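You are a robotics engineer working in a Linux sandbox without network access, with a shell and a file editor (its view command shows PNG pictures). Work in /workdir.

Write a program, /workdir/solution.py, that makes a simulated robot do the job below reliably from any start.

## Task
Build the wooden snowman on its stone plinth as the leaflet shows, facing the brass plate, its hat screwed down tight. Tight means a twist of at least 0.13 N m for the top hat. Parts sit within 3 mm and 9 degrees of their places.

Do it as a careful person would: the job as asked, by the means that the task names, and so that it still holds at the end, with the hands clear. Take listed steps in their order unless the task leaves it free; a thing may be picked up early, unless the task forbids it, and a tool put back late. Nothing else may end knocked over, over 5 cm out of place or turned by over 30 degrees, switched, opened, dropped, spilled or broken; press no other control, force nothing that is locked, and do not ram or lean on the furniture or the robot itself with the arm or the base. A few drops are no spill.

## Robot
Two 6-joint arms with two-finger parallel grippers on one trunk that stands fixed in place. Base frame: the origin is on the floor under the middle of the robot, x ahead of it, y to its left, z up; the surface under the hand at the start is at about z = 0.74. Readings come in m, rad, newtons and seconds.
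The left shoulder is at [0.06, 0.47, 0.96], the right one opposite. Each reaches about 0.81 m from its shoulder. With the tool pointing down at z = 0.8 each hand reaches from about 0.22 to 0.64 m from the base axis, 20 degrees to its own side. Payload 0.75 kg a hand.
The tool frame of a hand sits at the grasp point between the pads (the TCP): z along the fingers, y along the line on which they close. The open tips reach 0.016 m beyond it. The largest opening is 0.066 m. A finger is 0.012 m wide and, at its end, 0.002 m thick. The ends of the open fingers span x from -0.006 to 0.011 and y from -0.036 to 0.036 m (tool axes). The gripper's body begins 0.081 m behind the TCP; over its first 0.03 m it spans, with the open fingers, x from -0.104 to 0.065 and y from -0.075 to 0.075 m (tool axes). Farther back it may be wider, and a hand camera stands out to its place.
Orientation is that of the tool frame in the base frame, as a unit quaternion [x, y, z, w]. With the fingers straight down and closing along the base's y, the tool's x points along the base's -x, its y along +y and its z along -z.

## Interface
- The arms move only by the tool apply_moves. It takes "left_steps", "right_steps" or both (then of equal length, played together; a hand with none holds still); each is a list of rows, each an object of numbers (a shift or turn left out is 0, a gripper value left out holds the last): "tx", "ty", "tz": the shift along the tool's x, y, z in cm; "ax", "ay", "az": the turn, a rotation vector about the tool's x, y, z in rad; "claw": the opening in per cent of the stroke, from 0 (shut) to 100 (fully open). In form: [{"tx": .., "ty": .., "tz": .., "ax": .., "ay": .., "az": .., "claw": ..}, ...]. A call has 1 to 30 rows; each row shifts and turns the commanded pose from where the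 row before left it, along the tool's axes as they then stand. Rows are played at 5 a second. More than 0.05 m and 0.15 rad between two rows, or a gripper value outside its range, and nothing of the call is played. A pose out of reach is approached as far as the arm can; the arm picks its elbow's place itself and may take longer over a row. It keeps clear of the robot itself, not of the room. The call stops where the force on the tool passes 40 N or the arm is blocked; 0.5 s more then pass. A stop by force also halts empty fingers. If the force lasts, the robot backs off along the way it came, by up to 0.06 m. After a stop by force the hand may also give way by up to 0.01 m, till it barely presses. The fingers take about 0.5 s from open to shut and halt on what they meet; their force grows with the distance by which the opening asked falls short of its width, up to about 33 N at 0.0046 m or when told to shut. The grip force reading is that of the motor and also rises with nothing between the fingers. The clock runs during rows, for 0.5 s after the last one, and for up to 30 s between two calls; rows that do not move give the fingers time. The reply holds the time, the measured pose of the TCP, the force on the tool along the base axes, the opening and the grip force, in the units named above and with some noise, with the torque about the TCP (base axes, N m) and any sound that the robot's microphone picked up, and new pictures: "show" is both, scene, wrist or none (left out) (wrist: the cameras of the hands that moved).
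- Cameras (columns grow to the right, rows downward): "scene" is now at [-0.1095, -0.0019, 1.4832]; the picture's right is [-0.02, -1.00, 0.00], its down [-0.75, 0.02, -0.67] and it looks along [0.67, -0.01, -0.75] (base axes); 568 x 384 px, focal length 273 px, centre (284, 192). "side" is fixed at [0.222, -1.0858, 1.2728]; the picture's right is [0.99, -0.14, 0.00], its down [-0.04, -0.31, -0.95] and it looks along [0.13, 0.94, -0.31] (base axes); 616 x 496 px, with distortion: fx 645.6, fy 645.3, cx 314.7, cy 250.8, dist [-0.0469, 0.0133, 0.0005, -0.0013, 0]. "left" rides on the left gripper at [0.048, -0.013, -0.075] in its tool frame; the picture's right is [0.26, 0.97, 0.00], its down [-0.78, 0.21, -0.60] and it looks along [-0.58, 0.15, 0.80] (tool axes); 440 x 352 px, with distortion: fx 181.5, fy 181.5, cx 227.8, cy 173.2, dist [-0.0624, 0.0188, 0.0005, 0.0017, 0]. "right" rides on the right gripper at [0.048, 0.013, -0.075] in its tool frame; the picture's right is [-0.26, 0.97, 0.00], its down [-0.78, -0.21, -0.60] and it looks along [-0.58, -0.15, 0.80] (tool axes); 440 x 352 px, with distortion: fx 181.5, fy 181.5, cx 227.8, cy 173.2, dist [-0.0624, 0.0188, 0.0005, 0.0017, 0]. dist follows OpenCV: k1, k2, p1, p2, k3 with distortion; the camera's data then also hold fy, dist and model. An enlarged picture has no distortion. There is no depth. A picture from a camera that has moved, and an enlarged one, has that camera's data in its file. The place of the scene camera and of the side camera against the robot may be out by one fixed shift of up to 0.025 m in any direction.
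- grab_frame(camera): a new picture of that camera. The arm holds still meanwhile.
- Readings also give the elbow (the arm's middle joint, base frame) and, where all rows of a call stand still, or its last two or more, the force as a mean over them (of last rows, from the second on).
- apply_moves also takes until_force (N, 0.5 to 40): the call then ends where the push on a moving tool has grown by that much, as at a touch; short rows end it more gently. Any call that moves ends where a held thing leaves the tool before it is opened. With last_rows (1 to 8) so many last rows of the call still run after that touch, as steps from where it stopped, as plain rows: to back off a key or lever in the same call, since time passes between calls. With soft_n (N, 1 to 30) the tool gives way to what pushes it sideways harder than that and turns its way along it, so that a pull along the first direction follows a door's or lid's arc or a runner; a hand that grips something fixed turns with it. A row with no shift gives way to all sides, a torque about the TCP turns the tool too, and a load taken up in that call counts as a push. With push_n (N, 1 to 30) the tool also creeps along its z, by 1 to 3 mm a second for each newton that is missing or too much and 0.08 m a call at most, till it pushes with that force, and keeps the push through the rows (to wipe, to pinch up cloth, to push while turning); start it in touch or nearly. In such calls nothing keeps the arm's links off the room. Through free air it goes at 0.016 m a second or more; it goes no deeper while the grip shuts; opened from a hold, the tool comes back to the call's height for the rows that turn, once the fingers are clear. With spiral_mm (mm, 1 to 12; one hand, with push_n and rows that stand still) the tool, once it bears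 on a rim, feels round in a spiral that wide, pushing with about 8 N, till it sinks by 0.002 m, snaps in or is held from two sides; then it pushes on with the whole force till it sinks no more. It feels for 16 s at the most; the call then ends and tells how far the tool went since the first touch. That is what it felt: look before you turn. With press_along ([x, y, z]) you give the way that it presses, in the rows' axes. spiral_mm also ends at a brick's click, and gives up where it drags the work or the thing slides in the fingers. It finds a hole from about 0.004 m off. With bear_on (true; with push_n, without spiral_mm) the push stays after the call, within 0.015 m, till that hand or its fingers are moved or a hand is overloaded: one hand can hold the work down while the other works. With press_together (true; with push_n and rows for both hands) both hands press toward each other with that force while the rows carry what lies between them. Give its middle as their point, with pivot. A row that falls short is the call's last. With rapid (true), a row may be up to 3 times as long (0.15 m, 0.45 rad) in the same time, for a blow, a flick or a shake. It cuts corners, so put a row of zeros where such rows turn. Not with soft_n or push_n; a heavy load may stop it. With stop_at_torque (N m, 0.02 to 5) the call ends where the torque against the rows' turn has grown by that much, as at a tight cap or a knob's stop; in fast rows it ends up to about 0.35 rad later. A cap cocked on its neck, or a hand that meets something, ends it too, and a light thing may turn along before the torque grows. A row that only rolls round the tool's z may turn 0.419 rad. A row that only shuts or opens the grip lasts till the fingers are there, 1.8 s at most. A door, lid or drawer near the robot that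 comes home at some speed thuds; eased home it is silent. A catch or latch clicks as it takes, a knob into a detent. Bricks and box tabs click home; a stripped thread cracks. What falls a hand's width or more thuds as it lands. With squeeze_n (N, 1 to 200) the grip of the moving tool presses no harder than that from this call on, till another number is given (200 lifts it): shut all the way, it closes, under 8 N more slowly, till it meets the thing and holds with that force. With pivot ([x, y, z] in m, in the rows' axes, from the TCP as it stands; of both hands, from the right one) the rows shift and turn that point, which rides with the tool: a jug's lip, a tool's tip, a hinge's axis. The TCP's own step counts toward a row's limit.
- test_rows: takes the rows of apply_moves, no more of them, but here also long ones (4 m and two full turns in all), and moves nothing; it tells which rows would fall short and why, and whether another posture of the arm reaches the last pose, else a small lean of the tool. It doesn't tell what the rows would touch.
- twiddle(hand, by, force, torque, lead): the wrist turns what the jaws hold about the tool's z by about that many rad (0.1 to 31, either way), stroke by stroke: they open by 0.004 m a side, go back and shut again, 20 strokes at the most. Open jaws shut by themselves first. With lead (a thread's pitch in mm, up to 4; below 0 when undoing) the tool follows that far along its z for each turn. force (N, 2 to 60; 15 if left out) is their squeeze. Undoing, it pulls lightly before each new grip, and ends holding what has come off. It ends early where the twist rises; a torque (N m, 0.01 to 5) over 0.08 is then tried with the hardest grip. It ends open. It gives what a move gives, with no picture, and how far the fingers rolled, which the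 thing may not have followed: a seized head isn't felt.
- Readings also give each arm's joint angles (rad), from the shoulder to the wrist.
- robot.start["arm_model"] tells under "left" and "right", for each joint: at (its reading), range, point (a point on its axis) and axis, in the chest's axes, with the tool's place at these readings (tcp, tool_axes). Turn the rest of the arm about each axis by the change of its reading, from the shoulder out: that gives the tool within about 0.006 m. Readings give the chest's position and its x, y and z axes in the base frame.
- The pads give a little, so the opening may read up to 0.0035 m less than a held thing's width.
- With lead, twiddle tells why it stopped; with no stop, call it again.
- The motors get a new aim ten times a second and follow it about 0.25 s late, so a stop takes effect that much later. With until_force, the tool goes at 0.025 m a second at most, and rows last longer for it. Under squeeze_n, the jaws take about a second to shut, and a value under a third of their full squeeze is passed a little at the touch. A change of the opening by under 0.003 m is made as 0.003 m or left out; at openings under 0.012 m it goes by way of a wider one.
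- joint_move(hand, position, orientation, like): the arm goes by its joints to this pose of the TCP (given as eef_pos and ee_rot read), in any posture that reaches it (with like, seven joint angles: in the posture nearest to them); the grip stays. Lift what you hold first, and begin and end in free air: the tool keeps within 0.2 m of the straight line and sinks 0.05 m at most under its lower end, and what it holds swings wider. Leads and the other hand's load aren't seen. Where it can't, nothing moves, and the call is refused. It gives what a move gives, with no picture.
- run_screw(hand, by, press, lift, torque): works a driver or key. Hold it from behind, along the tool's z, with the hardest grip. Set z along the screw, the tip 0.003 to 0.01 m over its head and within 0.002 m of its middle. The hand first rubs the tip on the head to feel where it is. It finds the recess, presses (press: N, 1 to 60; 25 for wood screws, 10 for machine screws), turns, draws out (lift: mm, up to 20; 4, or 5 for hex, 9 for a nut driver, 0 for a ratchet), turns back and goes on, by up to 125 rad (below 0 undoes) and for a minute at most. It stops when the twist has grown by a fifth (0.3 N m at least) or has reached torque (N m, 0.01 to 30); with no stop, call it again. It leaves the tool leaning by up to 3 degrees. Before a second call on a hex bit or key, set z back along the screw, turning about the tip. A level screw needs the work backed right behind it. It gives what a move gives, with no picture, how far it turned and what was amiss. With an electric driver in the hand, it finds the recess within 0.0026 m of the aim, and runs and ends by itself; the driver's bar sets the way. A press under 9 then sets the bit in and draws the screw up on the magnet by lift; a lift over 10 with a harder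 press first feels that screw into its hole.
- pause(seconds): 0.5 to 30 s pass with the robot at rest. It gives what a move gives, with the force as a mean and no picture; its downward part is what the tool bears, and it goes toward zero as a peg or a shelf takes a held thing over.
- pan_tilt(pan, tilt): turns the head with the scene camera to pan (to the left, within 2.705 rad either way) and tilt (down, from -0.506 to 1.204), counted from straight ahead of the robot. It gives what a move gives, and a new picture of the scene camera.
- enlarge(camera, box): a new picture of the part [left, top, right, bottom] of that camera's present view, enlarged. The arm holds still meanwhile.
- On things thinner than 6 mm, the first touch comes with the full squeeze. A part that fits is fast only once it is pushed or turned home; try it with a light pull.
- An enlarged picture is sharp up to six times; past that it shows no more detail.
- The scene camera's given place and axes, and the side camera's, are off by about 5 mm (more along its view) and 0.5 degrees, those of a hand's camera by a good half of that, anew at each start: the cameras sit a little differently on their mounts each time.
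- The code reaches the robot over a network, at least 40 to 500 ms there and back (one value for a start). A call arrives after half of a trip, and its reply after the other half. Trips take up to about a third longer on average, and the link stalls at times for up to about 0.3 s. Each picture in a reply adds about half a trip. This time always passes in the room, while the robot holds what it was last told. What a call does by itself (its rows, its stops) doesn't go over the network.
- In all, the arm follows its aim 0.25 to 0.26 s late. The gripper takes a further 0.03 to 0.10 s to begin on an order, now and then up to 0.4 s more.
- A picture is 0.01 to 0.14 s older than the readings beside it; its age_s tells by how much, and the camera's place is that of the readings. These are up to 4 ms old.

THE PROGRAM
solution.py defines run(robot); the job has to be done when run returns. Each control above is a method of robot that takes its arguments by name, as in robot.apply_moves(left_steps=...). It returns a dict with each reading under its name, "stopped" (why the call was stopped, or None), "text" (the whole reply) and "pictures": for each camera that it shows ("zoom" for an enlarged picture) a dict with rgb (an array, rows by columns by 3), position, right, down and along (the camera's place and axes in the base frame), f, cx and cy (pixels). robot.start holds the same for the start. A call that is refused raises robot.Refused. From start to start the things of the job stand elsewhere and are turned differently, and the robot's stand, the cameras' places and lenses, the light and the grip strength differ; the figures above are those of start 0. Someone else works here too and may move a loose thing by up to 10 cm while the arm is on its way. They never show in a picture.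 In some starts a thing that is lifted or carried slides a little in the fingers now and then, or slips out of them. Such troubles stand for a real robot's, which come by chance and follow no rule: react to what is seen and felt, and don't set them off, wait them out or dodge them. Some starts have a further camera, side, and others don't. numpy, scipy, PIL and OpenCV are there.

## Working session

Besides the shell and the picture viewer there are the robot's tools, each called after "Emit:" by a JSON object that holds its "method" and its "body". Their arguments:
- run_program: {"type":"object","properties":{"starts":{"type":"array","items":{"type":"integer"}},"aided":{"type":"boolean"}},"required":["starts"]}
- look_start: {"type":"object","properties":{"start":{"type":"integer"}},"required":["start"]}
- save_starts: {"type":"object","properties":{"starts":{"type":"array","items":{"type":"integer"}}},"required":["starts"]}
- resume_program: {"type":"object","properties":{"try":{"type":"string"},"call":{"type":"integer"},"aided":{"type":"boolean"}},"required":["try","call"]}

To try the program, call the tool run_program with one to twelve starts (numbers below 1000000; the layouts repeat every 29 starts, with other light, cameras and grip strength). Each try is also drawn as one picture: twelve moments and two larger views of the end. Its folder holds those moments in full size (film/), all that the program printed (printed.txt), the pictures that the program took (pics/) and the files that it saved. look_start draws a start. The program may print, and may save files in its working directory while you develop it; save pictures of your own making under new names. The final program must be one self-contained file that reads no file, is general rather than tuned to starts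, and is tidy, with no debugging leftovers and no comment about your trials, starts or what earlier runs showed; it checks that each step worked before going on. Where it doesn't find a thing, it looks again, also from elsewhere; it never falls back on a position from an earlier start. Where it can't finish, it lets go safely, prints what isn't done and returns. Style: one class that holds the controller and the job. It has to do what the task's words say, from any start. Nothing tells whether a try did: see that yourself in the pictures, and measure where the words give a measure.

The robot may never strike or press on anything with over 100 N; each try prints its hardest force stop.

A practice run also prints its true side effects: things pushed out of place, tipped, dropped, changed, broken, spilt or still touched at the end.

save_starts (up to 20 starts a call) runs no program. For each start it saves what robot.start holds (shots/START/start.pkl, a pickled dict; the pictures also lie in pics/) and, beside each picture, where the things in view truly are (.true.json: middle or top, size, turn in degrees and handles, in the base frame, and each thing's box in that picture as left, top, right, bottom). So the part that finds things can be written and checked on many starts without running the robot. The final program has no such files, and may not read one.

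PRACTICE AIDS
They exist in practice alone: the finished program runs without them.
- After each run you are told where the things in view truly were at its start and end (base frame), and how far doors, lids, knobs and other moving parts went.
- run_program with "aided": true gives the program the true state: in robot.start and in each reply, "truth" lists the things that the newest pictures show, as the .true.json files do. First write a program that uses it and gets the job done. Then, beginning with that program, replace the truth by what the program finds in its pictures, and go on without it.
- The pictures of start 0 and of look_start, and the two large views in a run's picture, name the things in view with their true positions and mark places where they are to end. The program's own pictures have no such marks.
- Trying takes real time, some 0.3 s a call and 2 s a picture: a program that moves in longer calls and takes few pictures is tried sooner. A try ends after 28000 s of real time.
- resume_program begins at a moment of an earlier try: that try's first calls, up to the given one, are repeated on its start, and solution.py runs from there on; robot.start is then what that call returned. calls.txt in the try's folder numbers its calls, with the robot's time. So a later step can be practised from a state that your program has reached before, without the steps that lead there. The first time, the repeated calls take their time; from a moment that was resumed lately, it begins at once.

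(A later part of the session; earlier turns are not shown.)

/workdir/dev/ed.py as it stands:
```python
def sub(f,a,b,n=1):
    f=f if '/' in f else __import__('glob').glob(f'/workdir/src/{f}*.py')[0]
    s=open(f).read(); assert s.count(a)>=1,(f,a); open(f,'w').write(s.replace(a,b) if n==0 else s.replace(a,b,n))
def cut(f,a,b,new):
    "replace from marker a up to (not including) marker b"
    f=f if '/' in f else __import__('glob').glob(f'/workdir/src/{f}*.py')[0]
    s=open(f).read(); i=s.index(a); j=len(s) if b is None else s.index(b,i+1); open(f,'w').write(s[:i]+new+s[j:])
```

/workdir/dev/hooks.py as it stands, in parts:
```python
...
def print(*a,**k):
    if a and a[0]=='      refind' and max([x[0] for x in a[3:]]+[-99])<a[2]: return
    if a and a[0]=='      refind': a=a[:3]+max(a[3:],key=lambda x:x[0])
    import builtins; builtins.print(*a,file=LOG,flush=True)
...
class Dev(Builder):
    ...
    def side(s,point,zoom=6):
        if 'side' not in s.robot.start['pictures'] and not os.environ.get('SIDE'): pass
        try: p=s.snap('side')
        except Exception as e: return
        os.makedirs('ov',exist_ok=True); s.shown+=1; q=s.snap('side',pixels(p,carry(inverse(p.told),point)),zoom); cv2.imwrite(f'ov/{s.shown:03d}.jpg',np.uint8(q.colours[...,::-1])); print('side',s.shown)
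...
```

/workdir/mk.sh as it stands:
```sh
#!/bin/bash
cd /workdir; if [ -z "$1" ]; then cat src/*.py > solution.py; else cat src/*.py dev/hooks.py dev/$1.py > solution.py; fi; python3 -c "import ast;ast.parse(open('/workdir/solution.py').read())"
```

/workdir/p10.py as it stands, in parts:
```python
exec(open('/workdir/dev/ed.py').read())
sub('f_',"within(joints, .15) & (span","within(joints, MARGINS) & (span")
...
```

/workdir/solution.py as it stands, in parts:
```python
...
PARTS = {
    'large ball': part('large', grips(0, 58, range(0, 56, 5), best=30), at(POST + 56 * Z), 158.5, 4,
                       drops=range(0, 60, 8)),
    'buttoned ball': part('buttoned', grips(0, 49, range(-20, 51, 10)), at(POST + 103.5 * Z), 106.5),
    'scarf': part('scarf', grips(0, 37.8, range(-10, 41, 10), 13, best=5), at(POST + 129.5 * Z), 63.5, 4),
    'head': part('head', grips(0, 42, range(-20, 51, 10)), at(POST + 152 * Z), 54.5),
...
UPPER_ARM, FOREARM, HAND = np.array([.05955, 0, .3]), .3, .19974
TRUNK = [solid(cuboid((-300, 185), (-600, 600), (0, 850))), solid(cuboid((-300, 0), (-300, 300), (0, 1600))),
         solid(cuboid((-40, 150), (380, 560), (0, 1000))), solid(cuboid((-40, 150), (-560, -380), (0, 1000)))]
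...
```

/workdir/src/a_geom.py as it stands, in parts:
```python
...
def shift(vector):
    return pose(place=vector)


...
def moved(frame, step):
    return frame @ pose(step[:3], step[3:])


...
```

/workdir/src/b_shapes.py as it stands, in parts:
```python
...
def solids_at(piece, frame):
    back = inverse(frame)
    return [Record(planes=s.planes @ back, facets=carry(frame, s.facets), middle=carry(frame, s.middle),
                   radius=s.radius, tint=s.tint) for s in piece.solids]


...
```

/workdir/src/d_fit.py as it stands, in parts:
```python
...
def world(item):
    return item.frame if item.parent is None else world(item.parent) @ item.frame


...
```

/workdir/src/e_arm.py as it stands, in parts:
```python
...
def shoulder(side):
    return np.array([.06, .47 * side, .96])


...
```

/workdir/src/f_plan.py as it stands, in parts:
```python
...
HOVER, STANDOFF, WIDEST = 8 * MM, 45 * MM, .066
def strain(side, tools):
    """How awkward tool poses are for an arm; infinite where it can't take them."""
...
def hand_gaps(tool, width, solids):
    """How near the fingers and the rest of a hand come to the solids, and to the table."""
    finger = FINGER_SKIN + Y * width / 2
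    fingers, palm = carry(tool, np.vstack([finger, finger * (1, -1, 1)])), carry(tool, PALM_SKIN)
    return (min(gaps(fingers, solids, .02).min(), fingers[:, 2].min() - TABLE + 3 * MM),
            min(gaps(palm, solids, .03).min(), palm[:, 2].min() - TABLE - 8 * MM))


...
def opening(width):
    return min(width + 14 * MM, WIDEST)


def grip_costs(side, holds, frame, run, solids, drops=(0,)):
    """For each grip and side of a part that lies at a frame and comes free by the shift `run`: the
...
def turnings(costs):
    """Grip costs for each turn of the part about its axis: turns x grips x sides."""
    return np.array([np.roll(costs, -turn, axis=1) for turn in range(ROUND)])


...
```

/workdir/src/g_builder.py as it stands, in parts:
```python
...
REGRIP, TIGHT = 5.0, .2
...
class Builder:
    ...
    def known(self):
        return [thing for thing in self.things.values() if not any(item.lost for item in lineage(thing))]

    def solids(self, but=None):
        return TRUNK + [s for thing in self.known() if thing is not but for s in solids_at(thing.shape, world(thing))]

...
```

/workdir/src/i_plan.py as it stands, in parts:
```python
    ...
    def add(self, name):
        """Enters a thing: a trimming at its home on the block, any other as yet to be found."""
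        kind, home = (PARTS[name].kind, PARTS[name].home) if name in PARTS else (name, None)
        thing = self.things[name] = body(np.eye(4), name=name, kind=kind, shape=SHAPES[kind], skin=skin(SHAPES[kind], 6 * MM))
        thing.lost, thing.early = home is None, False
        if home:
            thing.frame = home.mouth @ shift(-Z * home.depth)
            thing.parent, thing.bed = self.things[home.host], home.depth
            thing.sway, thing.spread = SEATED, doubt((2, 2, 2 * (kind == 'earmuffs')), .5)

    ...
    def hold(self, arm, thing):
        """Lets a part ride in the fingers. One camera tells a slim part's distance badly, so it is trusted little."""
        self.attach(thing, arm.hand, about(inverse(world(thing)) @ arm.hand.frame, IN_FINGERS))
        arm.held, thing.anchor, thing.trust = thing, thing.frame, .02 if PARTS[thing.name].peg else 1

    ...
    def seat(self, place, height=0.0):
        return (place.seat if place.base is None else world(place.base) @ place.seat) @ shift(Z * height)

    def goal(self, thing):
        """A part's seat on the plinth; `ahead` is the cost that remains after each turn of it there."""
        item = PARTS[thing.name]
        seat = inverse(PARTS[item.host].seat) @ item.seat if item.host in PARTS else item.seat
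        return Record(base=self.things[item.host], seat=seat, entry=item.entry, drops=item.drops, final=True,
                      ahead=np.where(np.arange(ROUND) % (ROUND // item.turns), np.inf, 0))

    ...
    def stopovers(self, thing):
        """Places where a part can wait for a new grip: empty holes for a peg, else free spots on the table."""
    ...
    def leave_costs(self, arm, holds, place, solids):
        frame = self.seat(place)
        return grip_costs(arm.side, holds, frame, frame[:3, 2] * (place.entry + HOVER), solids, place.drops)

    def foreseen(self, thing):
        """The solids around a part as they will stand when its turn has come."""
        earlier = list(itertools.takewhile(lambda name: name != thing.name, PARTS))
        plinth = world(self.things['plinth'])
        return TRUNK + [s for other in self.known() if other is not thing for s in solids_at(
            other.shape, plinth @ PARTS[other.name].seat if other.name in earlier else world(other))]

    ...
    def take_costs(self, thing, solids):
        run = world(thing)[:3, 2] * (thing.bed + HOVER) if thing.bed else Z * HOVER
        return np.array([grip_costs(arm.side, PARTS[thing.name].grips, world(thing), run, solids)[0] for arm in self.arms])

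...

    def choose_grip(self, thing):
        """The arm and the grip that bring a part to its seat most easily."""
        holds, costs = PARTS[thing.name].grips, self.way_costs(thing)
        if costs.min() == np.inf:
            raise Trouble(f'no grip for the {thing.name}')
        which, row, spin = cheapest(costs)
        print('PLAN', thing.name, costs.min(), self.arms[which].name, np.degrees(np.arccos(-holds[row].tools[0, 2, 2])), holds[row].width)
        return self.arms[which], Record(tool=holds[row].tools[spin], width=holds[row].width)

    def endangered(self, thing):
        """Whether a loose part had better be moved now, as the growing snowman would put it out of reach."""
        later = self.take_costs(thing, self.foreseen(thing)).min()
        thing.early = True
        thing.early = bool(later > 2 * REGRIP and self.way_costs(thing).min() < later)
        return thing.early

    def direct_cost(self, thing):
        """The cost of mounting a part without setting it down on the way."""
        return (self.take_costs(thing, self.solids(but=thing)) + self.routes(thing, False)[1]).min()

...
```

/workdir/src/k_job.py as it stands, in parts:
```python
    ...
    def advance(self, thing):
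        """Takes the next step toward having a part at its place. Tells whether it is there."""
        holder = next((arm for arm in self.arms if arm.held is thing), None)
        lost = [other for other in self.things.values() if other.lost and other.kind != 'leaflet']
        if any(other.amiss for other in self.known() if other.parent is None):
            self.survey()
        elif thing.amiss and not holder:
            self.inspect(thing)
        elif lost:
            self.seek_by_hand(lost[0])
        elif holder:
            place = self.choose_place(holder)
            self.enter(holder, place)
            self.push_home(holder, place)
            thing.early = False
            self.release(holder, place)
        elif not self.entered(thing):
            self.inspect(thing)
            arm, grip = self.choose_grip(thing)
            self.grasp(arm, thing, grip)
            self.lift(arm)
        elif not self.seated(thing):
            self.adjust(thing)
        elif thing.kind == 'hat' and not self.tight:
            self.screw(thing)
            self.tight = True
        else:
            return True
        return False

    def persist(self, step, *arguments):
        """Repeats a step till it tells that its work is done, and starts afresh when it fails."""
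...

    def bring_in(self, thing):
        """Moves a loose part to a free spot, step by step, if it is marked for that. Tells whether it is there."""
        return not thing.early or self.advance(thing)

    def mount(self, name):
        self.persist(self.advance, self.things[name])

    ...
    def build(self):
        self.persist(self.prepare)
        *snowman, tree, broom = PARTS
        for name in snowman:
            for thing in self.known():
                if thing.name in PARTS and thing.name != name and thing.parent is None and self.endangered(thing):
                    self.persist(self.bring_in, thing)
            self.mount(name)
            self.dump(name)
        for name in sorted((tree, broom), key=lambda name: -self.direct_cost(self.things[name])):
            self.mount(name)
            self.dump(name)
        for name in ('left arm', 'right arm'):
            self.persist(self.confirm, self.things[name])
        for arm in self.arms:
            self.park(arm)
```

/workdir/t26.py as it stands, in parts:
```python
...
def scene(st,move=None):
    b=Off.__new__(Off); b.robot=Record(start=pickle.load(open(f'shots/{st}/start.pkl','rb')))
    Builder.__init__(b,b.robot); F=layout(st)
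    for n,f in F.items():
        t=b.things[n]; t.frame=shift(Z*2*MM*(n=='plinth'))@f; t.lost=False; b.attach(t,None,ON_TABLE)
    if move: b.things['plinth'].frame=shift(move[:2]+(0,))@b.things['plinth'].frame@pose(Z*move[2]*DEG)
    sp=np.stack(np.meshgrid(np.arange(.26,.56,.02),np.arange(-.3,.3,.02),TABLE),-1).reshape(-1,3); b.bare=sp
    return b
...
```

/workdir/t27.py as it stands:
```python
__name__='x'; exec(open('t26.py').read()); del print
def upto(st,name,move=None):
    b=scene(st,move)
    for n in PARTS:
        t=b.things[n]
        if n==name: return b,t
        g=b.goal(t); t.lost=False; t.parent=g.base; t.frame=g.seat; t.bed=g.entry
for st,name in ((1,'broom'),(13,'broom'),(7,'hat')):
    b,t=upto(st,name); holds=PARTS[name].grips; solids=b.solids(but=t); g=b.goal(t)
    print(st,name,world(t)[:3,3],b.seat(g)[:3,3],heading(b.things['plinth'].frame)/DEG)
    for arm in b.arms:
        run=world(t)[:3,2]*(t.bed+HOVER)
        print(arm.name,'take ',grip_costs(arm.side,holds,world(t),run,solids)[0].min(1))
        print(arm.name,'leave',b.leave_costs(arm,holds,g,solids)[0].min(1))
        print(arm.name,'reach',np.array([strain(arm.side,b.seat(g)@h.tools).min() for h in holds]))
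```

```bash
cd /workdir; cat > t27b.py <<'E'
exec(open('t27.py').read().split('for st,name')[0])
for upt in ('large ball','hat'):
  b,t=upto(11,upt); t=b.things['hat']; holds=PARTS['hat'].grips; solids=b.solids(but=t)
  print(upt,t.lost,world(t)[:3,3],b.take_costs(t,solids).min(-1))
  for arm in b.arms:
   for h in holds:
    T=world(t)@h.tools; c=strain(arm.side,T); sp=np.linalg.norm(T[:,:3,3]-HAND*T[:,:3,2]-shoulder(arm.side),axis=1)
    o=[(int(k),round(float(sp[k]),3),*[int(1e3*g) for g in np.min([hand_gaps(T[k]@shift(-Z*d),opening(h.width),solids) for d in (0,.02,.045)],0)], min(b.known(),key=lambda x:9 if x is t else min(hand_gaps(T[k]@shift(-Z*d),opening(h.width),solids_at(x.shape,world(x)))[1] for d in (0,.045))).name) for k in np.flatnonzero(c<np.inf)]
    if o: print(arm.name,round(np.degrees(np.arctan2(-h.tools[0,0,2],-h.tools[0,2,2]))),round(sp.min(),3),o)
E
timeout 570 python3 t27b.py | cut -c1-400
```

```text
large ball False [ 0.55 -0.01  0.74] [[inf inf inf inf inf inf inf inf inf inf inf inf inf inf inf]
 [inf inf inf inf inf inf inf inf inf inf inf inf inf inf inf]]
left -30 0.588 [(4, 0.588, 11, -2, 'plinth'), (5, 0.589, 11, -2, 'plinth')]
left -35 0.573 [(3, 0.582, 8, -2, 'plinth'), (4, 0.573, 8, -2, 'plinth'), (5, 0.574, 9, -2, 'plinth'), (6, 0.584, 11, -2, 'plinth')]
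left -40 0.56 [(3, 0.57, 6, -2, 'plinth'), (4, 0.56, 2, -2, 'plinth'), (5, 0.56, 7, -1, 'plinth'), (6, 0.572, 8, -2, 'plinth')]
right 30 0.571 [(0, 0.582, 12, 0, 'broom'), (21, 0.577, 10, -4, 'broom'), (23, 0.573, 11, -3, 'broom')]
right 25 0.586 [(23, 0.588, 12, 0, 'broom')]
right -25 0.585 [(9, 0.59, 11, 0, 'broom'), (10, 0.585, 11, 5, 'broom'), (11, 0.587, 11, -5, 'broom')]
right -30 0.57 [(8, 0.59, 11, 0, 'plinth'), (9, 0.576, 10, -1, 'broom'), (10, 0.57, 11, -2, 'broom'), (11, 0.572, 11, -1, 'broom'), (12, 0.582, 11, -2, 'broom')]
right -35 0.555 [(8, 0.578, 11, 0, 'plinth'), (9, 0.562, 9, -2, 'broom'), (10, 0.555, 5, -4, 'broom'), (11, 0.557, 8, -3, 'broom'), (12, 0.569, 11, -5, 'broom')]
right -40 0.541 [(8, 0.568, 8, 0, 'plinth'), (9, 0.55, 7, 0, 'broom'), (10, 0.541, -1, -1, 'broom'), (11, 0.544, 6, -3, 'broom'), (12, 0.557, 8, -1, 'broom'), (13, 0.58, -3, -6, 'broom')]
hat False [ 0.55 -0.01  0.74] [[inf inf inf inf inf inf inf inf inf inf inf inf inf inf inf]
 [inf inf inf inf inf inf inf inf inf inf inf inf inf inf inf]]
left -30 0.588 [(4, 0.588, 6, -12, 'head'), (5, 0.589, 11, -18, 'buttoned ball')]
left -35 0.573 [(3, 0.582, 5, -16, 'buttoned ball'), (4, 0.573, -3, -16, 'buttoned ball'), (5, 0.574, 5, -17, 'buttoned ball'), (6, 0.584, 10, -15, 'large ball')]
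left -40 0.56 [(3, 0.57, 5, -18, 'buttoned ball'), (4, 0.56, -14, -16, 'buttoned ball'), (5, 0.56, -4, -21, 'large ball'), (6, 0.572, 2, -22, 'large ball')]
right 30 0.571 [(0, 0.582, 12, 0, 'broom'), (21, 0.577, 10, -5, 'buttoned ball'), (23, 0.573, 11, -3, 'broom')]
right 25 0.586 [(23, 0.588, 12, 0, 'broom')]
right -25 0.585 [(9, 0.59, 11, -5, 'buttoned ball'), (10, 0.585, 11, -1, 'left arm'), (11, 0.587, 11, -5, 'broom')]
right -30 0.57 [(8, 0.59, 4, -14, 'buttoned ball'), (9, 0.576, 10, -5, 'buttoned ball'), (10, 0.57, 11, -4, 'left arm'), (11, 0.572, 11, -1, 'broom'), (12, 0.582, 11, -2, 'broom')]
right -35 0.555 [(8, 0.578, 0, -17, 'buttoned ball'), (9, 0.562, 9, -5, 'large ball'), (10, 0.555, 5, -4, 'broom'), (11, 0.557, 8, -3, 'broom'), (12, 0.569, 11, -5, 'broom')]
right -40 0.541 [(8, 0.568, -3, -15, 'buttoned ball'), (9, 0.55, 7, -7, 'large ball'), (10, 0.541, -1, -2, 'broom'), (11, 0.544, 6, -3, 'broom'), (12, 0.557, 8, -1, 'broom'), (13, 0.58, -3, -6, 'broom')]
```

View /workdir/shots/11/pics/000_scene.png

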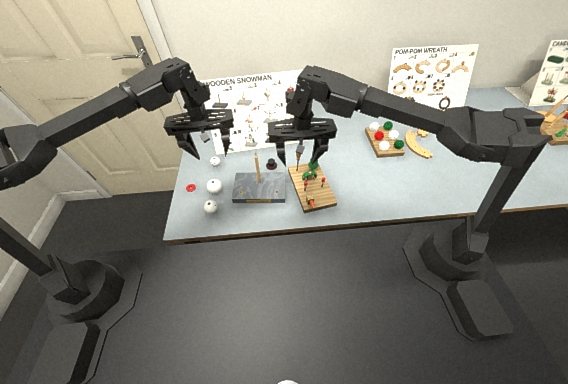

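```bash
cd /workdir; cat > p11.py <<'E'
exec(open('/workdir/dev/ed.py').read())
cut('i_',"    def foreseen(self, thing):","    def choose_grip(",'''    def take_costs(self, thing, solids, frame=None):
        frame = world(thing) if frame is None else frame
        run = frame[:3, 2] * (thing.bed + HOVER) if thing.bed else Z * HOVER
        return np.array([grip_costs(arm.side, PARTS[thing.name].grips, frame, run, solids)[0] for arm in self.arms])

    def later_cost(self, thing, moves):
        """The cost of taking a part when its turn has come, if some things are first moved to other poses."""
        frames = {other.name: world(other) for other in self.known()}
        for name in itertools.takewhile(lambda name: name != thing.name, PARTS):
            frames[name] = frames['plinth'] @ PARTS[name].seat
        frames.update(moves)
        own = frames.pop(thing.name)
        solids = [s for name, frame in frames.items() for s in solids_at(self.things[name].shape, frame)]
        return self.take_costs(thing, TRUNK + solids, own).min()

    def routes(self, thing, detours):
        """The places where a part can go next, and the cost of bringing it home by each arm, grip and side.
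        A part that is moved for the sake of a later grip only goes to a stopover."""
        holds, solids = PARTS[thing.name].grips, self.solids(but=thing)
        places = [self.goal(thing)] + (self.stopovers(thing) if detours else [])
        costs = np.array([[turnings(self.leave_costs(arm, holds, place, solids)[0]) for arm in self.arms] for place in places])

        def remaining():
            ahead = np.array([place.ahead for place in places])
            return (costs + ahead[:, None, :, None, None]).min((0, 2)) + [hold.costs for hold in holds]

        for _ in range(2):
            rest = remaining()
            for cost, place in zip(costs[1:], places[1:]):
                place.ahead = REGRIP + (cost + rest[:, None]).min((0, 2, 3))
        for place in places if thing.sake else ():
            allowed = place.base is not self.things['plinth']
            place.ahead = place.ahead + (self.later_cost(thing.sake, {thing.name: self.seat(place)}) if allowed else np.inf)
        return places, remaining()

    def way_costs(self, thing):
        """The cost of bringing a part to its seat by each arm, grip and side. Notes the places on its way."""
        taking = self.take_costs(thing, self.solids(but=thing))
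        for detours in (bool(thing.sake), True):
            thing.places, rest = self.routes(thing, detours and taking.min() < np.inf)
            if (taking + rest).min() < REGRIP or detours:
                return taking + rest

    def choose_mover(self, thing):
        """What to move now so that a loose part can be taken in its turn: the part itself, which the growing
        snowman would put out of reach, or a tall trimming that stands before it. None if nothing need be moved."""
        later = self.later_cost(thing, {})
        for mover in (thing, self.things['broom'], self.things['tree']) if later > 2 * REGRIP else ():
            if mover is thing or self.later_cost(thing, {mover.name: np.eye(4)}) < later - REGRIP:
                mover.sake = thing
                if self.way_costs(mover).min() < later + REGRIP:
                    return mover
                mover.sake = None
        return None

''')
cut('i_',"    def endangered(self, thing):","    def direct_cost(","")
sub('i_',"thing.lost, thing.early = home is None, False","thing.lost, thing.sake = home is None, None")
sub('k_',"thing.early = False","thing.sake = None")
cut('k_',"    def bring_in(self, thing):","    def mount(",'''    def shunt(self, thing):
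        """Takes the next step toward moving a part out of the way. Tells whether that is done."""
        return not thing.sake or self.advance(thing)

''')
cut('k_',"                if thing.name in PARTS and thing.name != name","            self.mount(name)",'''                mover = thing.name in PARTS and thing.parent is None and self.choose_mover(thing)
                if mover:
                    self.persist(self.shunt, mover)
''')
E
python3 p11.py; cat > t28.py <<'E'
exec(open('t27.py').read().split('for st,name')[0])
import builtins
def print(*a):
    global LAST; LAST=a
for st in eval(sys.argv[1]):
    b=scene(st,eval(sys.argv[2]) if len(sys.argv)>2 else None); t0=time.time(); out=[]
    for n in list(PARTS)[:9]:
        for t in b.known():
            m=t.name in PARTS and t.parent is None and b.choose_mover(t)
            if m:
                b.choose_grip(m); p=min(m.places,key=lambda p:p.ahead.min()); out.append(f'[{m.name} for {t.name} {LAST[2]:.1f} {p.seat[:2,3]}]'); m.frame=p.seat; m.parent=p.base; m.bed=p.entry; m.sake=None
        t=b.things[n]
        if not t.lost:
            try: b.choose_grip(t); out.append(f'{LAST[2]:.1f}{LAST[3][0]}{LAST[4]:.0f}')
            except Trouble as e: out.append('NONE')
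        g=b.goal(t); t.lost=False; t.parent=g.base; t.frame=g.seat; t.bed=g.entry
    builtins.print(st,*out,[round(float(b.way_costs(b.things[n]).min()),1) for n in ('tree','broom')],round(time.time()-t0),flush=True)
E
timeout 570 python3 t28.py "[11,0,13]" & timeout 570 python3 t28.py "[4,8,18,12]"; wait
```

```text
4 3.3r55 5.6l20 2.8r20 1.4l40 4.4r90 0.0r20 1.8r60 1.5r20 1.4r25 [0.2, 0.2] 53
11 2.7l50 0.6l30 1.6l20 0.4l30 4.2r90 0.1r20 [broom for hat 7.4 [ 0.04 -0.03]] 1.3l40 2.3r50 3.0r35 [0.2, 0.9] 68
8 4.2l35 0.6l40 1.6l20 0.2l30 2.7r80 0.1r20 6.0r30 1.4r20 1.0l25 [0.2, 0.4] 46
0 2.6l50 0.6l40 1.3l10 0.1l20 3.8r80 6.8r30 0.0r30 2.1r40 0.7l20 [6.9, 0.2] 54
18 2.7l50 6.8l40 2.2l20 0.3l30 2.3r70 0.0r20 6.4r40 1.3r20 1.1l25 [0.2, 0.3] 46
13 3.5l55 1.2l40 2.9l30 0.9l40 3.4r80 0.0r30 1.7r60 1.5r30 2.9l35 [0.2, 5.8] 44
12 2.6l50 0.5l30 0.5l0 0.4l20 4.6l90 6.9r20 0.8r30 4.9l30 0.4l5 [2.6, 0.3] 52
```

```bash
cd /workdir; ./mk.sh full
```

```text
(no output)
```

Emit:
{"method": "run_program", "body": {"starts": [30,36,40,41]}}

```text
start 30: the program ran to its end; ended at 42 s after 13 calls; force stops 0; side effects: none; picture: runs/036_start30/film.png
truly, at the start (base frame, m): stone plinth middle [0.416, -0.114, 0.834], turned -176.0 degrees; large snowball middle [0.333, 0.01, 0.766], turned 178.0 degrees; buttoned snowball middle [0.365, 0.085, 0.762], turned -81.0 degrees; snowman head middle [0.329, 0.209, 0.758], turned 9.0 degrees; scarf ring middle [0.399, 0.188, 0.744], turned 123.0 degrees; earmuff band middle [0.446, -0.31, 0.783], turned -81.0 degrees; carrot nose middle [0.312, -0.297, 0.788], turned -81.0 degrees; mitten arm middle [0.39, -0.284, 0.784], turned -81.0 degrees; mitten arm middle [0.401, -0.353, 0.784], turned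 -81.0 degrees; toy broom middle [0.492, -0.268, 0.806], turned -81.0 degrees; tall fir tree middle [0.505, -0.336, 0.798], turned -81.0 degrees; top hat middle [0.496, 0.06, 0.756], turned 51.0 degrees; trimmings block middle [0.42, -0.315, 0.771], turned -81.0 degrees; big white pom-pom middle [0.53, -0.657, 0.778], turned -90.0 degrees
truly, at the end (base frame, m): stone plinth middle [0.416, -0.114, 0.834], turned -176.0 degrees; large snowball middle [0.333, 0.01, 0.766], turned 178.0 degrees; buttoned snowball middle [0.365, 0.085, 0.762], turned -81.0 degrees; snowman head middle [0.329, 0.209, 0.758], turned 9.0 degrees; scarf ring middle [0.399, 0.188, 0.744], turned 123.0 degrees; earmuff band middle [0.446, -0.31, 0.783], turned -81.0 degrees; carrot nose middle [0.312, -0.297, 0.788], turned -81.0 degrees; mitten arm middle [0.39, -0.284, 0.784], turned -81.0 degrees; mitten arm middle [0.401, -0.353, 0.784], turned -81.0 degrees; toy broom middle [0.492, -0.268, 0.806], turned -81.0 degrees; tall fir tree middle [0.505, -0.336, 0.798], turned -81.0 degrees; top hat middle [0.496, 0.06, 0.756], turned 51.0 degrees; trimmings block middle [0.42, -0.315, 0.771], turned -81.0 degrees; big white pom-pom middle [0.53, -0.657, 0.778], turned -90.0 degrees

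start 36: the program ran to its end; ended at 1845 s after 1275 calls; force stops 3, the hardest at 40 N; side effects: none; picture: runs/036_start36/film.png
truly, at the start (base frame, m): stone plinth middle [0.423, 0.073, 0.834], turned -85.0 degrees; large snowball middle [0.334, 0.248, 0.766], turned 17.0 degrees; buttoned snowball middle [0.506, 0.253, 0.762], turned 26.0 degrees; snowman head middle [0.562, 0.14, 0.758], turned 57.0 degrees; scarf ring middle [0.515, 0.345, 0.744], turned -85.0 degrees; earmuff band middle [0.464, -0.185, 0.783], turned -75.0 degrees; carrot nose middle [0.329, -0.185, 0.788], turned -75.0 degrees; mitten arm middle [0.406, -0.164, 0.784], turned -75.0 degrees; mitten arm middle [0.424, -0.232, 0.784], turned -75.0 degrees; toy broom middle [0.506, -0.139, 0.806], turned -75.0 degrees; tall fir tree middle [0.526, -0.205, 0.798], turned -75.0 degrees; top hat middle [0.578, 0.02, 0.756], turned 125.0 degrees; trimmings block middle [0.439, -0.192, 0.771], turned -75.0 degrees; leaflet middle [0.758, 0.104, 0.873], turned -89.0 degrees
truly, at the end (base frame, m): stone plinth middle [0.451, 0.085, 0.834], turned -104.0 degrees; large snowball middle [0.465, 0.082, 0.798], turned -15.0 degrees; buttoned snowball middle [0.465, 0.082, 0.845], turned -105.0 degrees; snowman head middle [0.465, 0.082, 0.894], turned -108.0 degrees; scarf ring middle [0.465, 0.082, 0.871], turned -16.0 degrees; earmuff band middle [0.465, 0.082, 0.9], turned -110.0 degrees; carrot nose middle [0.435, 0.091, 0.899], turned -114.0 degrees; mitten arm middle [0.475, 0.119, 0.866], turned -106.0 degrees; mitten arm middle [0.455, 0.044, 0.866], turned -96.0 degrees; toy broom middle [0.433, 0.16, 0.814], turned -28.0 degrees; tall fir tree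 middle [0.401, 0.028, 0.806], turned -30.0 degrees; top hat middle [0.465, 0.082, 0.932], turned -45.0 degrees; big white pom-pom middle [0.58, -0.507, 0.778], turned -90.0 degrees; big green pom-pom middle [0.58, -0.573, 0.778], turned -90.0 degrees

start 40: the program ran to its end; ended at 1740 s after 1374 calls; force stops 0; side effects: snow broom is still touched; picture: runs/036_start40/film.png
truly, at the start (base frame, m): stone plinth middle [0.429, 0.042, 0.834], turned -96.0 degrees; large snowball middle [0.445, 0.217, 0.766], turned 98.0 degrees; buttoned snowball middle [0.353, 0.224, 0.762], turned 76.0 degrees; snowman head middle [0.586, 0.227, 0.758], turned -113.0 degrees; scarf ring middle [0.464, 0.317, 0.744], turned -92.0 degrees; earmuff band middle [0.447, -0.157, 0.783], turned -81.0 degrees; carrot nose middle [0.312, -0.144, 0.788], turned -80.0 degrees; mitten arm middle [0.391, -0.131, 0.784], turned -81.0 degrees; mitten arm middle [0.402, -0.2, 0.784], turned -81.0 degrees; toy broom middle [0.492, -0.115, 0.806], turned -80.0 degrees; tall fir tree middle [0.506, -0.183, 0.798], turned -81.0 degrees; top hat middle [0.553, -0.013, 0.756], turned -111.0 degrees; trimmings block middle [0.421, -0.161, 0.771], turned -81.0 degrees
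truly, at the end (base frame, m): stone plinth middle [0.429, 0.042, 0.834], turned -96.0 degrees; large snowball middle [0.443, 0.04, 0.798], turned 84.0 degrees; buttoned snowball middle [0.443, 0.04, 0.845], turned -96.0 degrees; snowman head middle [0.443, 0.04, 0.894], turned -98.0 degrees; scarf ring middle [0.443, 0.04, 0.871], turned -6.0 degrees; earmuff band middle [0.442, 0.04, 0.9], turned -99.0 degrees; carrot nose middle [0.412, 0.044, 0.899], turned -100.0 degrees; mitten arm middle [0.446, 0.079, 0.866], turned -72.0 degrees; mitten arm middle [0.438, 0.002, 0.866], turned -71.0 degrees; toy broom middle [0.396, -0.217, 0.868], turned 64.0 degrees; tall fir tree middle [0.505, -0.184, 0.798], turned -81.0 degrees; top hat middle [0.443, 0.04, 0.932], turned -151.0 degrees; trimmings block middle [0.42, -0.162, 0.771], turned -81.0 degrees; big white pom-pom middle [0.58, -0.507, 0.778], turned -90.0 degrees; big red pom-pom middle [0.645, -0.507, 0.778], turned -90.0 degrees; big green pom-pom middle [0.58, -0.573, 0.778], turned -90.0 degrees

start 41: the program ran to its end; ended at 1949 s after 1668 calls; force stops 0; side effects: none; picture: runs/036_start41/film.png
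truly, at the start (base frame, m): stone plinth middle [0.371, 0.11, 0.834], turned -5.0 degrees; large snowball middle [0.327, 0.265, 0.766], turned -44.0 degrees; buttoned snowball middle [0.427, 0.328, 0.762], turned 64.0 degrees; snowman head middle [0.548, 0.11, 0.758], turned -66.0 degrees; scarf ring middle [0.512, 0.33, 0.744], turned -143.0 degrees; earmuff band middle [0.376, -0.07, 0.783], turned -88.0 degrees; carrot nose middle [0.244, -0.04, 0.788], turned -88.0 degrees; mitten arm middle [0.324, -0.037, 0.784], turned -88.0 degrees; mitten arm middle [0.327, -0.107, 0.784], turned -88.0 degrees; toy broom middle [0.426, -0.033, 0.806], turned -88.0 degrees; tall fir tree middle [0.431, -0.102, 0.798], turned -88.0 degrees; top hat middle [0.535, 0.237, 0.756], turned 113.0 degrees; trimmings block middle [0.35, -0.071, 0.771], turned -88.0 degrees; leaflet middle [0.72, 0.106, 0.873], turned -97.0 degrees
truly, at the end (base frame, m): stone plinth middle [0.371, 0.11, 0.834], turned -5.0 degrees; large snowball middle [0.372, 0.125, 0.798], turned 85.0 degrees; buttoned snowball middle [0.372, 0.125, 0.845], turned -5.0 degrees; snowman head middle [0.372, 0.125, 0.894], turned -5.0 degrees; scarf ring middle [0.372, 0.125, 0.871], turned -95.0 degrees; earmuff band middle [0.372, 0.125, 0.9], turned 174.0 degrees; carrot nose middle [0.369, 0.093, 0.899], turned -5.0 degrees; mitten arm middle [0.334, 0.128, 0.866], turned -10.0 degrees; mitten arm middle [0.41, 0.121, 0.866], turned -9.0 degrees; toy broom middle [0.302, 0.069, 0.777], turned 5.0 degrees; tall fir tree middle [0.436, 0.071, 0.806], turned 173.0 degrees; top hat middle [0.372, 0.124, 0.932], turned -11.0 degrees; big white pom-pom middle [0.53, -0.457, 0.778], turned -90.0 degrees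; big green pom-pom middle [0.53, -0.523, 0.778], turned -90.0 degrees; big red pom-pom middle [0.595, -0.457, 0.778], turned -90.0 degrees; big white pom-pom middle [0.595, -0.523, 0.778], turned -90.0 degrees
```

```bash
cd /workdir; cat runs/036_start30/log.txt | cut -c1-250 | tail -30; for s in 36 40 41; do echo "#### $s"; grep -e ===== -e afresh -e END -e DROPPED -e Error -e MEND -e PLAN -e REPLY runs/036_start$s/log.txt | cut -c1-130; done
```

```text
         ~~~~~~~^^
  File "solution.py", line 1780, in build
    self.persist(self.prepare)
    ~~~~~~~~~~~~^^^^^^^^^^^^^^
  File "solution.py", line 1754, in persist
    if step(*arguments):
       ~~~~^^^^^^^^^^^^
  File "solution.py", line 1849, in prepare
    Builder.prepare(s); s.dump('prep'); return True
    ~~~~~~~~~~~~~~~^^^
  File "solution.py", line 1669, in prepare
    self.seek_by_hand(self.things[name])
    ~~~~~~~~~~~~~~~~~^^^^^^^^^^^^^^^^^^^
  File "solution.py", line 1226, in seek_by_hand
    for middle in [thing.frame[:2, 3]] * (thing.frame[2, 3] > 0) + [(x, y) for y in (0, .25, -.25) for x in (.52, .33)]:
                  ~~~~~~~~~~~~~~~~~~~~~^~~~~~~~~~~~~~~~~~~~~~~~~
TypeError: can't multiply sequence by non-int of type 'numpy.bool'

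MISFIT large ball [  0.     0.    -1.77 321.75  10.88 710.  ]
MISFIT buttoned ball [  0.     0.   -82.65 354.8   85.88 658.  ]
MISFIT scarf [  0.     0.    38.35 389.88 190.04 615.  ]
MISFIT head [  0.     0.     7.45 319.99 211.83 606.  ]
MISFIT nose [ 18.72 -78.73   0.   159.94 638.27 388.92]
MISFIT left arm [  41.99  -49.39  -72.73 -367.37 -353.48  649.19]
MISFIT right arm [ -41.99   49.39  -72.73  750.23 -284.4   -13.94]
MISFIT earmuffs [   0.      0.    -80.74  433.2  -310.73  626.  ]
MISFIT hat [   0.      0.     -0.    295.47 -389.87  561.5 ]
MISFIT tree [  0.     0.    -0.   388.53 334.98 734.  ]
MISFIT broom [  0.     0.    -0.   354.08 473.35 734.  ]
END 75.34607434272766 ['large ball', 'buttoned ball', 'scarf', 'head', 'nose', 'left arm', 'right arm', 'earmuffs', 'hat', 'tree', 'broom'] False
#### 36
===== large ball c 29 t 
PLAN large ball 2.582510856408955 left 50.00000000000001 0.058
===== buttoned ball c 69 t 
PLAN buttoned ball 0.644829933903552 left 30.000000000000004 0.049
MEND [-0. -0.  0.]
PLAN hat 11.79444698297759 left 30.000000000000004 0.0305
  REPLY 141 apply_moves time: 275.9 | left_eef_pos: [0.6061, 0.0157, 0.9105] | left_ee_rot: [0.385, 0.855, -0.114, 0.329] | left_f
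Starting afresh: the left arm was stopped: stopped in row 6 (left hand): the force on the tool passed its limit at 40 N (the readi
===== scarf c 163 t 
PLAN scarf 1.279690653556136 left 10.000000000000012 0.0378
===== head c 199 t 
PLAN head 2.3378884308090537 left 19.999999999999993 0.042
===== nose c 234 t 
PLAN nose 2.559516631438772 right 70.0 0.012400000000000001
===== left arm c 281 t 
PLAN left arm 0.11652127269342981 right 19.999999999999993 0.014
MEND [-0.48 -0.06  0.89]
MEND [-1.32 -0.15  2.26]
MEND [-0.01 -0.    0.02]
===== right arm c 379 t 
PLAN right arm 5.7368675407541 right 30.000000000000004 0.014
PLAN right arm 0.4073767738973951 left 40.000000000000014 0.014
===== earmuffs c 486 t 
PLAN earmuffs 2.240403604766542 right 50.00000000000001 0.02
Starting afresh: the plinth is not where it was.
===== hat c 542 t 
PLAN hat 0.7467161054228714 left 19.999999999999993 0.0305
  REPLY 695 apply_moves time: 1058.3 | left_eef_pos: [0.4257, 0.0709, 0.9418] | left_ee_rot: [0.07, 0.997, 0.019, -0.01] | left_fo
Starting afresh: the left arm was stopped: stopped in row 8 (left hand): the held thing left the tool; the commanded pose is now t
Starting afresh: the fingers do not get around the hat.
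  REPLY 968 apply_moves time: 1408.8 | left_eef_pos: [0.4532, 0.0926, 0.9421] | left_ee_rot: [0.711, 0.703, -0.016, 0.005] | left_
Starting afresh: the left arm was stopped: stopped in row 10 (left hand): the force on the tool passed its limit at 40 N (the read
  REPLY 1028 apply_moves time: 1484.2 | left_eef_pos: [0.4691, 0.11, 0.9377] | left_ee_rot: [0.72, 0.693, -0.003, 0.012] | left_fo
Starting afresh: the fingers do not get around the hat.
  REPLY 1050 apply_moves time: 1514.3 | left_eef_pos: [0.49, 0.1307, 1.0085] | left_ee_rot: [-0.151, 0.985, 0.036, 0.076] | left_f
Starting afresh: the left arm was stopped: stopped in row 3 (left hand): the force on the tool passed its limit at 40 N (the readi
===== broom c 1080 t 
PLAN broom 3.256095719291572 right 70.0 0.013000000000000001
===== tree c 1138 t 
PLAN tree 0.22570074200434473 right 40.000000000000014 0.0232
===== left arm c 1201 t 
===== left arm c 1221 t 
===== right arm c 1251 t 
END 1694.1983189582825 [] True
#### 40
===== large ball c 33 t 
PLAN large ball 2.7385023732227625 left 50.00000000000001 0.058
===== buttoned ball c 79 t 
PLAN buttoned ball 0.6518050304023664 left 30.000000000000004 0.049
===== scarf c 116 t 
PLAN scarf 1.615840620778677 left 19.999999999999993 0.0378
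===== head c 150 t 
PLAN head 0.4023127186529619 left 30.000000000000004 0.042
===== nose c 183 t 
PLAN nose 3.5751784647097615 right 80.00000000000001 0.012400000000000001
===== left arm c 226 t 
PLAN left arm 0.1209986160553054 right 30.000000000000004 0.014
PLAN broom 8.049819662441434 right 40.000000000000014 0.013000000000000001
===== right arm c 313 t 
PLAN right arm 1.265936751131988 left 40.000000000000014 0.014
===== earmuffs c 356 t 
PLAN earmuffs 3.0984658078689478 right 59.99999999999999 0.02
===== hat c 396 t 
PLAN hat 3.6633553094561595 right 35.000000000000014 0.0305
===== broom c 711 t 
PLAN broom 0.9028838302678635 right 59.99999999999999 0.013000000000000001
MEND [ 1.15  0.18 -1.3 ]
MEND [ 1.18  0.19 -1.33]
MEND [ 1.56  0.24 -1.63]
MEND [ 1.31  0.2  -1.38]
MEND [ 1.43  0.2  -1.45]
MEND [ 1.85  0.27 -1.85]
MEND [-1.63 -0.27  1.54]
MEND [-1.83 -0.3   1.73]
MEND [ 1.97  0.31 -1.77]
MEND [-2.39 -0.37  2.29]
MEND [ 1.99  0.27 -1.85]
MEND [-0.87 -0.16  0.84]
Starting afresh: the broom does not go in.
MEND [ 2.33  0.36 -2.25]
MEND [-0.13 -0.02  0.12]
MEND [-0.22 -0.03  0.19]
MEND [-0.07 -0.01  0.06]
MEND [-0.18 -0.03  0.16]
MEND [-0.06 -0.01  0.05]
MEND [-0.67 -0.09  0.6 ]
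MEND [ 0.78  0.13 -0.68]
MEND [-0.46 -0.06  0.4 ]
MEND [-0.35 -0.04  0.32]
MEND [-0.33 -0.05  0.28]
MEND [-1.65 -0.26  1.49]
Starting afresh: the broom does not go in.
MEND [ 1.43  0.22 -1.32]
MEND [ 1.49  0.2  -1.28]
MEND [ 1.73  0.26 -1.46]
MEND [ 2.1   0.31 -1.77]
MEND [-1.89 -0.3   1.49]
MEND [ 1.83  0.27 -1.41]
MEND [-1.7  -0.26  1.28]
MEND [ 1.06  0.16 -0.78]
MEND [ 1.41  0.17 -1.09]
MEND [ 0.88  0.09 -0.64]
MEND [ 1.16  0.15 -0.82]
MEND [ 1.26  0.14 -0.92]
Starting afresh: the broom is not where it was.
Starting afresh: the broom is not where it was.
Starting afresh: the broom is not where it was.
Starting afresh: the broom is not where it was.
Starting afresh: the broom is not where it was.
Starting afresh: the broom is not where it was.
    print('=====',name,'c',s.robot.n,'t',round(s.robot.last['time']) if 'time' in s.robot.last else ''); Builder.mount(s,name)
END 1714.2922303676605 ['tree', 'broom'] True
#### 41
===== large ball c 27 t 
PLAN large ball 2.6331805068620975 left 50.00000000000001 0.058
===== buttoned ball c 68 t 
PLAN buttoned ball 0.5127178552878466 left 30.000000000000004 0.049
===== scarf c 104 t 
PLAN scarf 0.5104081632653212 left 0.0 0.0378
===== head c 138 t 
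PLAN head 0.3016484977770388 left 19.999999999999993 0.042
===== nose c 175 t 
PLAN nose 4.565917789546274 left 90.00000000000001 0.012400000000000001
===== left arm c 220 t 
PLAN left arm 4.021747478817268 left 50.00000000000001 0.014
MEND [-1.45 -0.19  1.31]
===== right arm c 278 t 
PLAN right arm 0.7002622542101846 right 30.000000000000004 0.014
===== earmuffs c 326 t 
PLAN earmuffs 2.108721395571475 left 30.000000000000004 0.057
===== hat c 368 t 
PLAN hat 0.4066391946868099 left 4.999999999999992 0.0305
===== tree c 481 t 
PLAN tree 11.62973783430068 right 30.000000000000004 0.0232
PLAN tree 7.132120646458295 left 10.000000000000012 0.0232
===== broom c 579 t 
PLAN broom 0.2795350086008583 right 40.000000000000014 0.013000000000000001
MEND [ 0.12  0.76 -1.16]
MEND [ 0.18  1.09 -1.66]
MEND [ 0.11  0.73 -1.09]
MEND [ 0.09  0.53 -0.77]
MEND [ 0.06  0.38 -0.56]
MEND [ 0.04  0.24 -0.34]
MEND [ 0.04  0.25 -0.37]
MEND [ 0.03  0.18 -0.26]
MEND [ 0.    0.02 -0.03]
MEND [-0.01 -0.04  0.05]
MEND [-0.01 -0.03  0.05]
MEND [ 0.02  0.09 -0.13]
Starting afresh: the broom does not go in.
MEND [ 0.01  0.05 -0.07]
MEND [-0.01 -0.06  0.09]
MEND [-0.   -0.03  0.04]
MEND [-0.01 -0.04  0.05]
MEND [-0.   -0.02  0.03]
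MEND [ 0.01  0.11 -0.15]
MEND [-0.02 -0.11  0.15]
MEND [-0.02 -0.12  0.17]
MEND [ 0.02  0.14 -0.19]
MEND [-0.02 -0.13  0.19]
MEND [ 0.02  0.11 -0.15]
MEND [-0.03 -0.17  0.23]
Starting afresh: the broom does not go in.
MEND [-0.   -0.01  0.02]
MEND [ 0.01  0.04 -0.05]
MEND [-0.   -0.01  0.01]
MEND [-0.02 -0.15  0.2 ]
MEND [-0.02 -0.1   0.13]
MEND [-0.02 -0.1   0.14]
MEND [-0.01 -0.05  0.07]
MEND [-0.   -0.01  0.01]
MEND [-0.01 -0.03  0.04]
MEND [-0.01 -0.05  0.08]
MEND [ 0.    0.03 -0.04]
MEND [ 0.01  0.08 -0.12]
Starting afresh: the broom does not go in.
MEND [-0.01 -0.04  0.05]
MEND [ 0.01  0.04 -0.05]
MEND [-0.01 -0.06  0.07]
MEND [-0.03 -0.22  0.28]
MEND [ 0.01  0.1  -0.12]
MEND [-0.01 -0.11  0.15]
MEND [-0.04 -0.27  0.35]
MEND [-0.03 -0.2   0.26]
MEND [ 0.06  0.44 -0.56]
MEND [-0.04 -0.35  0.44]
MEND [-0.01 -0.1   0.12]
MEND [-0.04 -0.31  0.39]
Starting afresh: the broom does not go in.
MEND [ 0.06  0.38 -0.47]
MEND [-0.04 -0.26  0.31]
MEND [-0.06 -0.4   0.45]
MEND [ 0.    0.03 -0.04]
MEND [-0.06 -0.43  0.51]
MEND [-0.1  -0.62  0.73]
MEND [-0.15 -1.06  1.22]
MEND [-0.18 -1.09  1.26]
MEND [-0.12 -0.79  0.94]
MEND [-0.13 -0.86  1.01]
MEND [-0.16 -1.14  1.32]
MEND [-0.29 -1.76  2.08]
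Starting afresh: the broom does not go in.
MEND [-0.22 -1.49  1.99]
MEND [-0.33 -2.08  2.48]
MEND [-0.3  -1.99  2.51]
MEND [-0.37 -2.6   3.29]
MEND [-0.36 -2.29  3.  ]
MEND [-0.38 -2.67  3.5 ]
Starting afresh: the broom is not where it was.
===== left arm c 1622 t 
===== right arm c 1647 t 
END 1924.9181892871857 ['broom'] True
```

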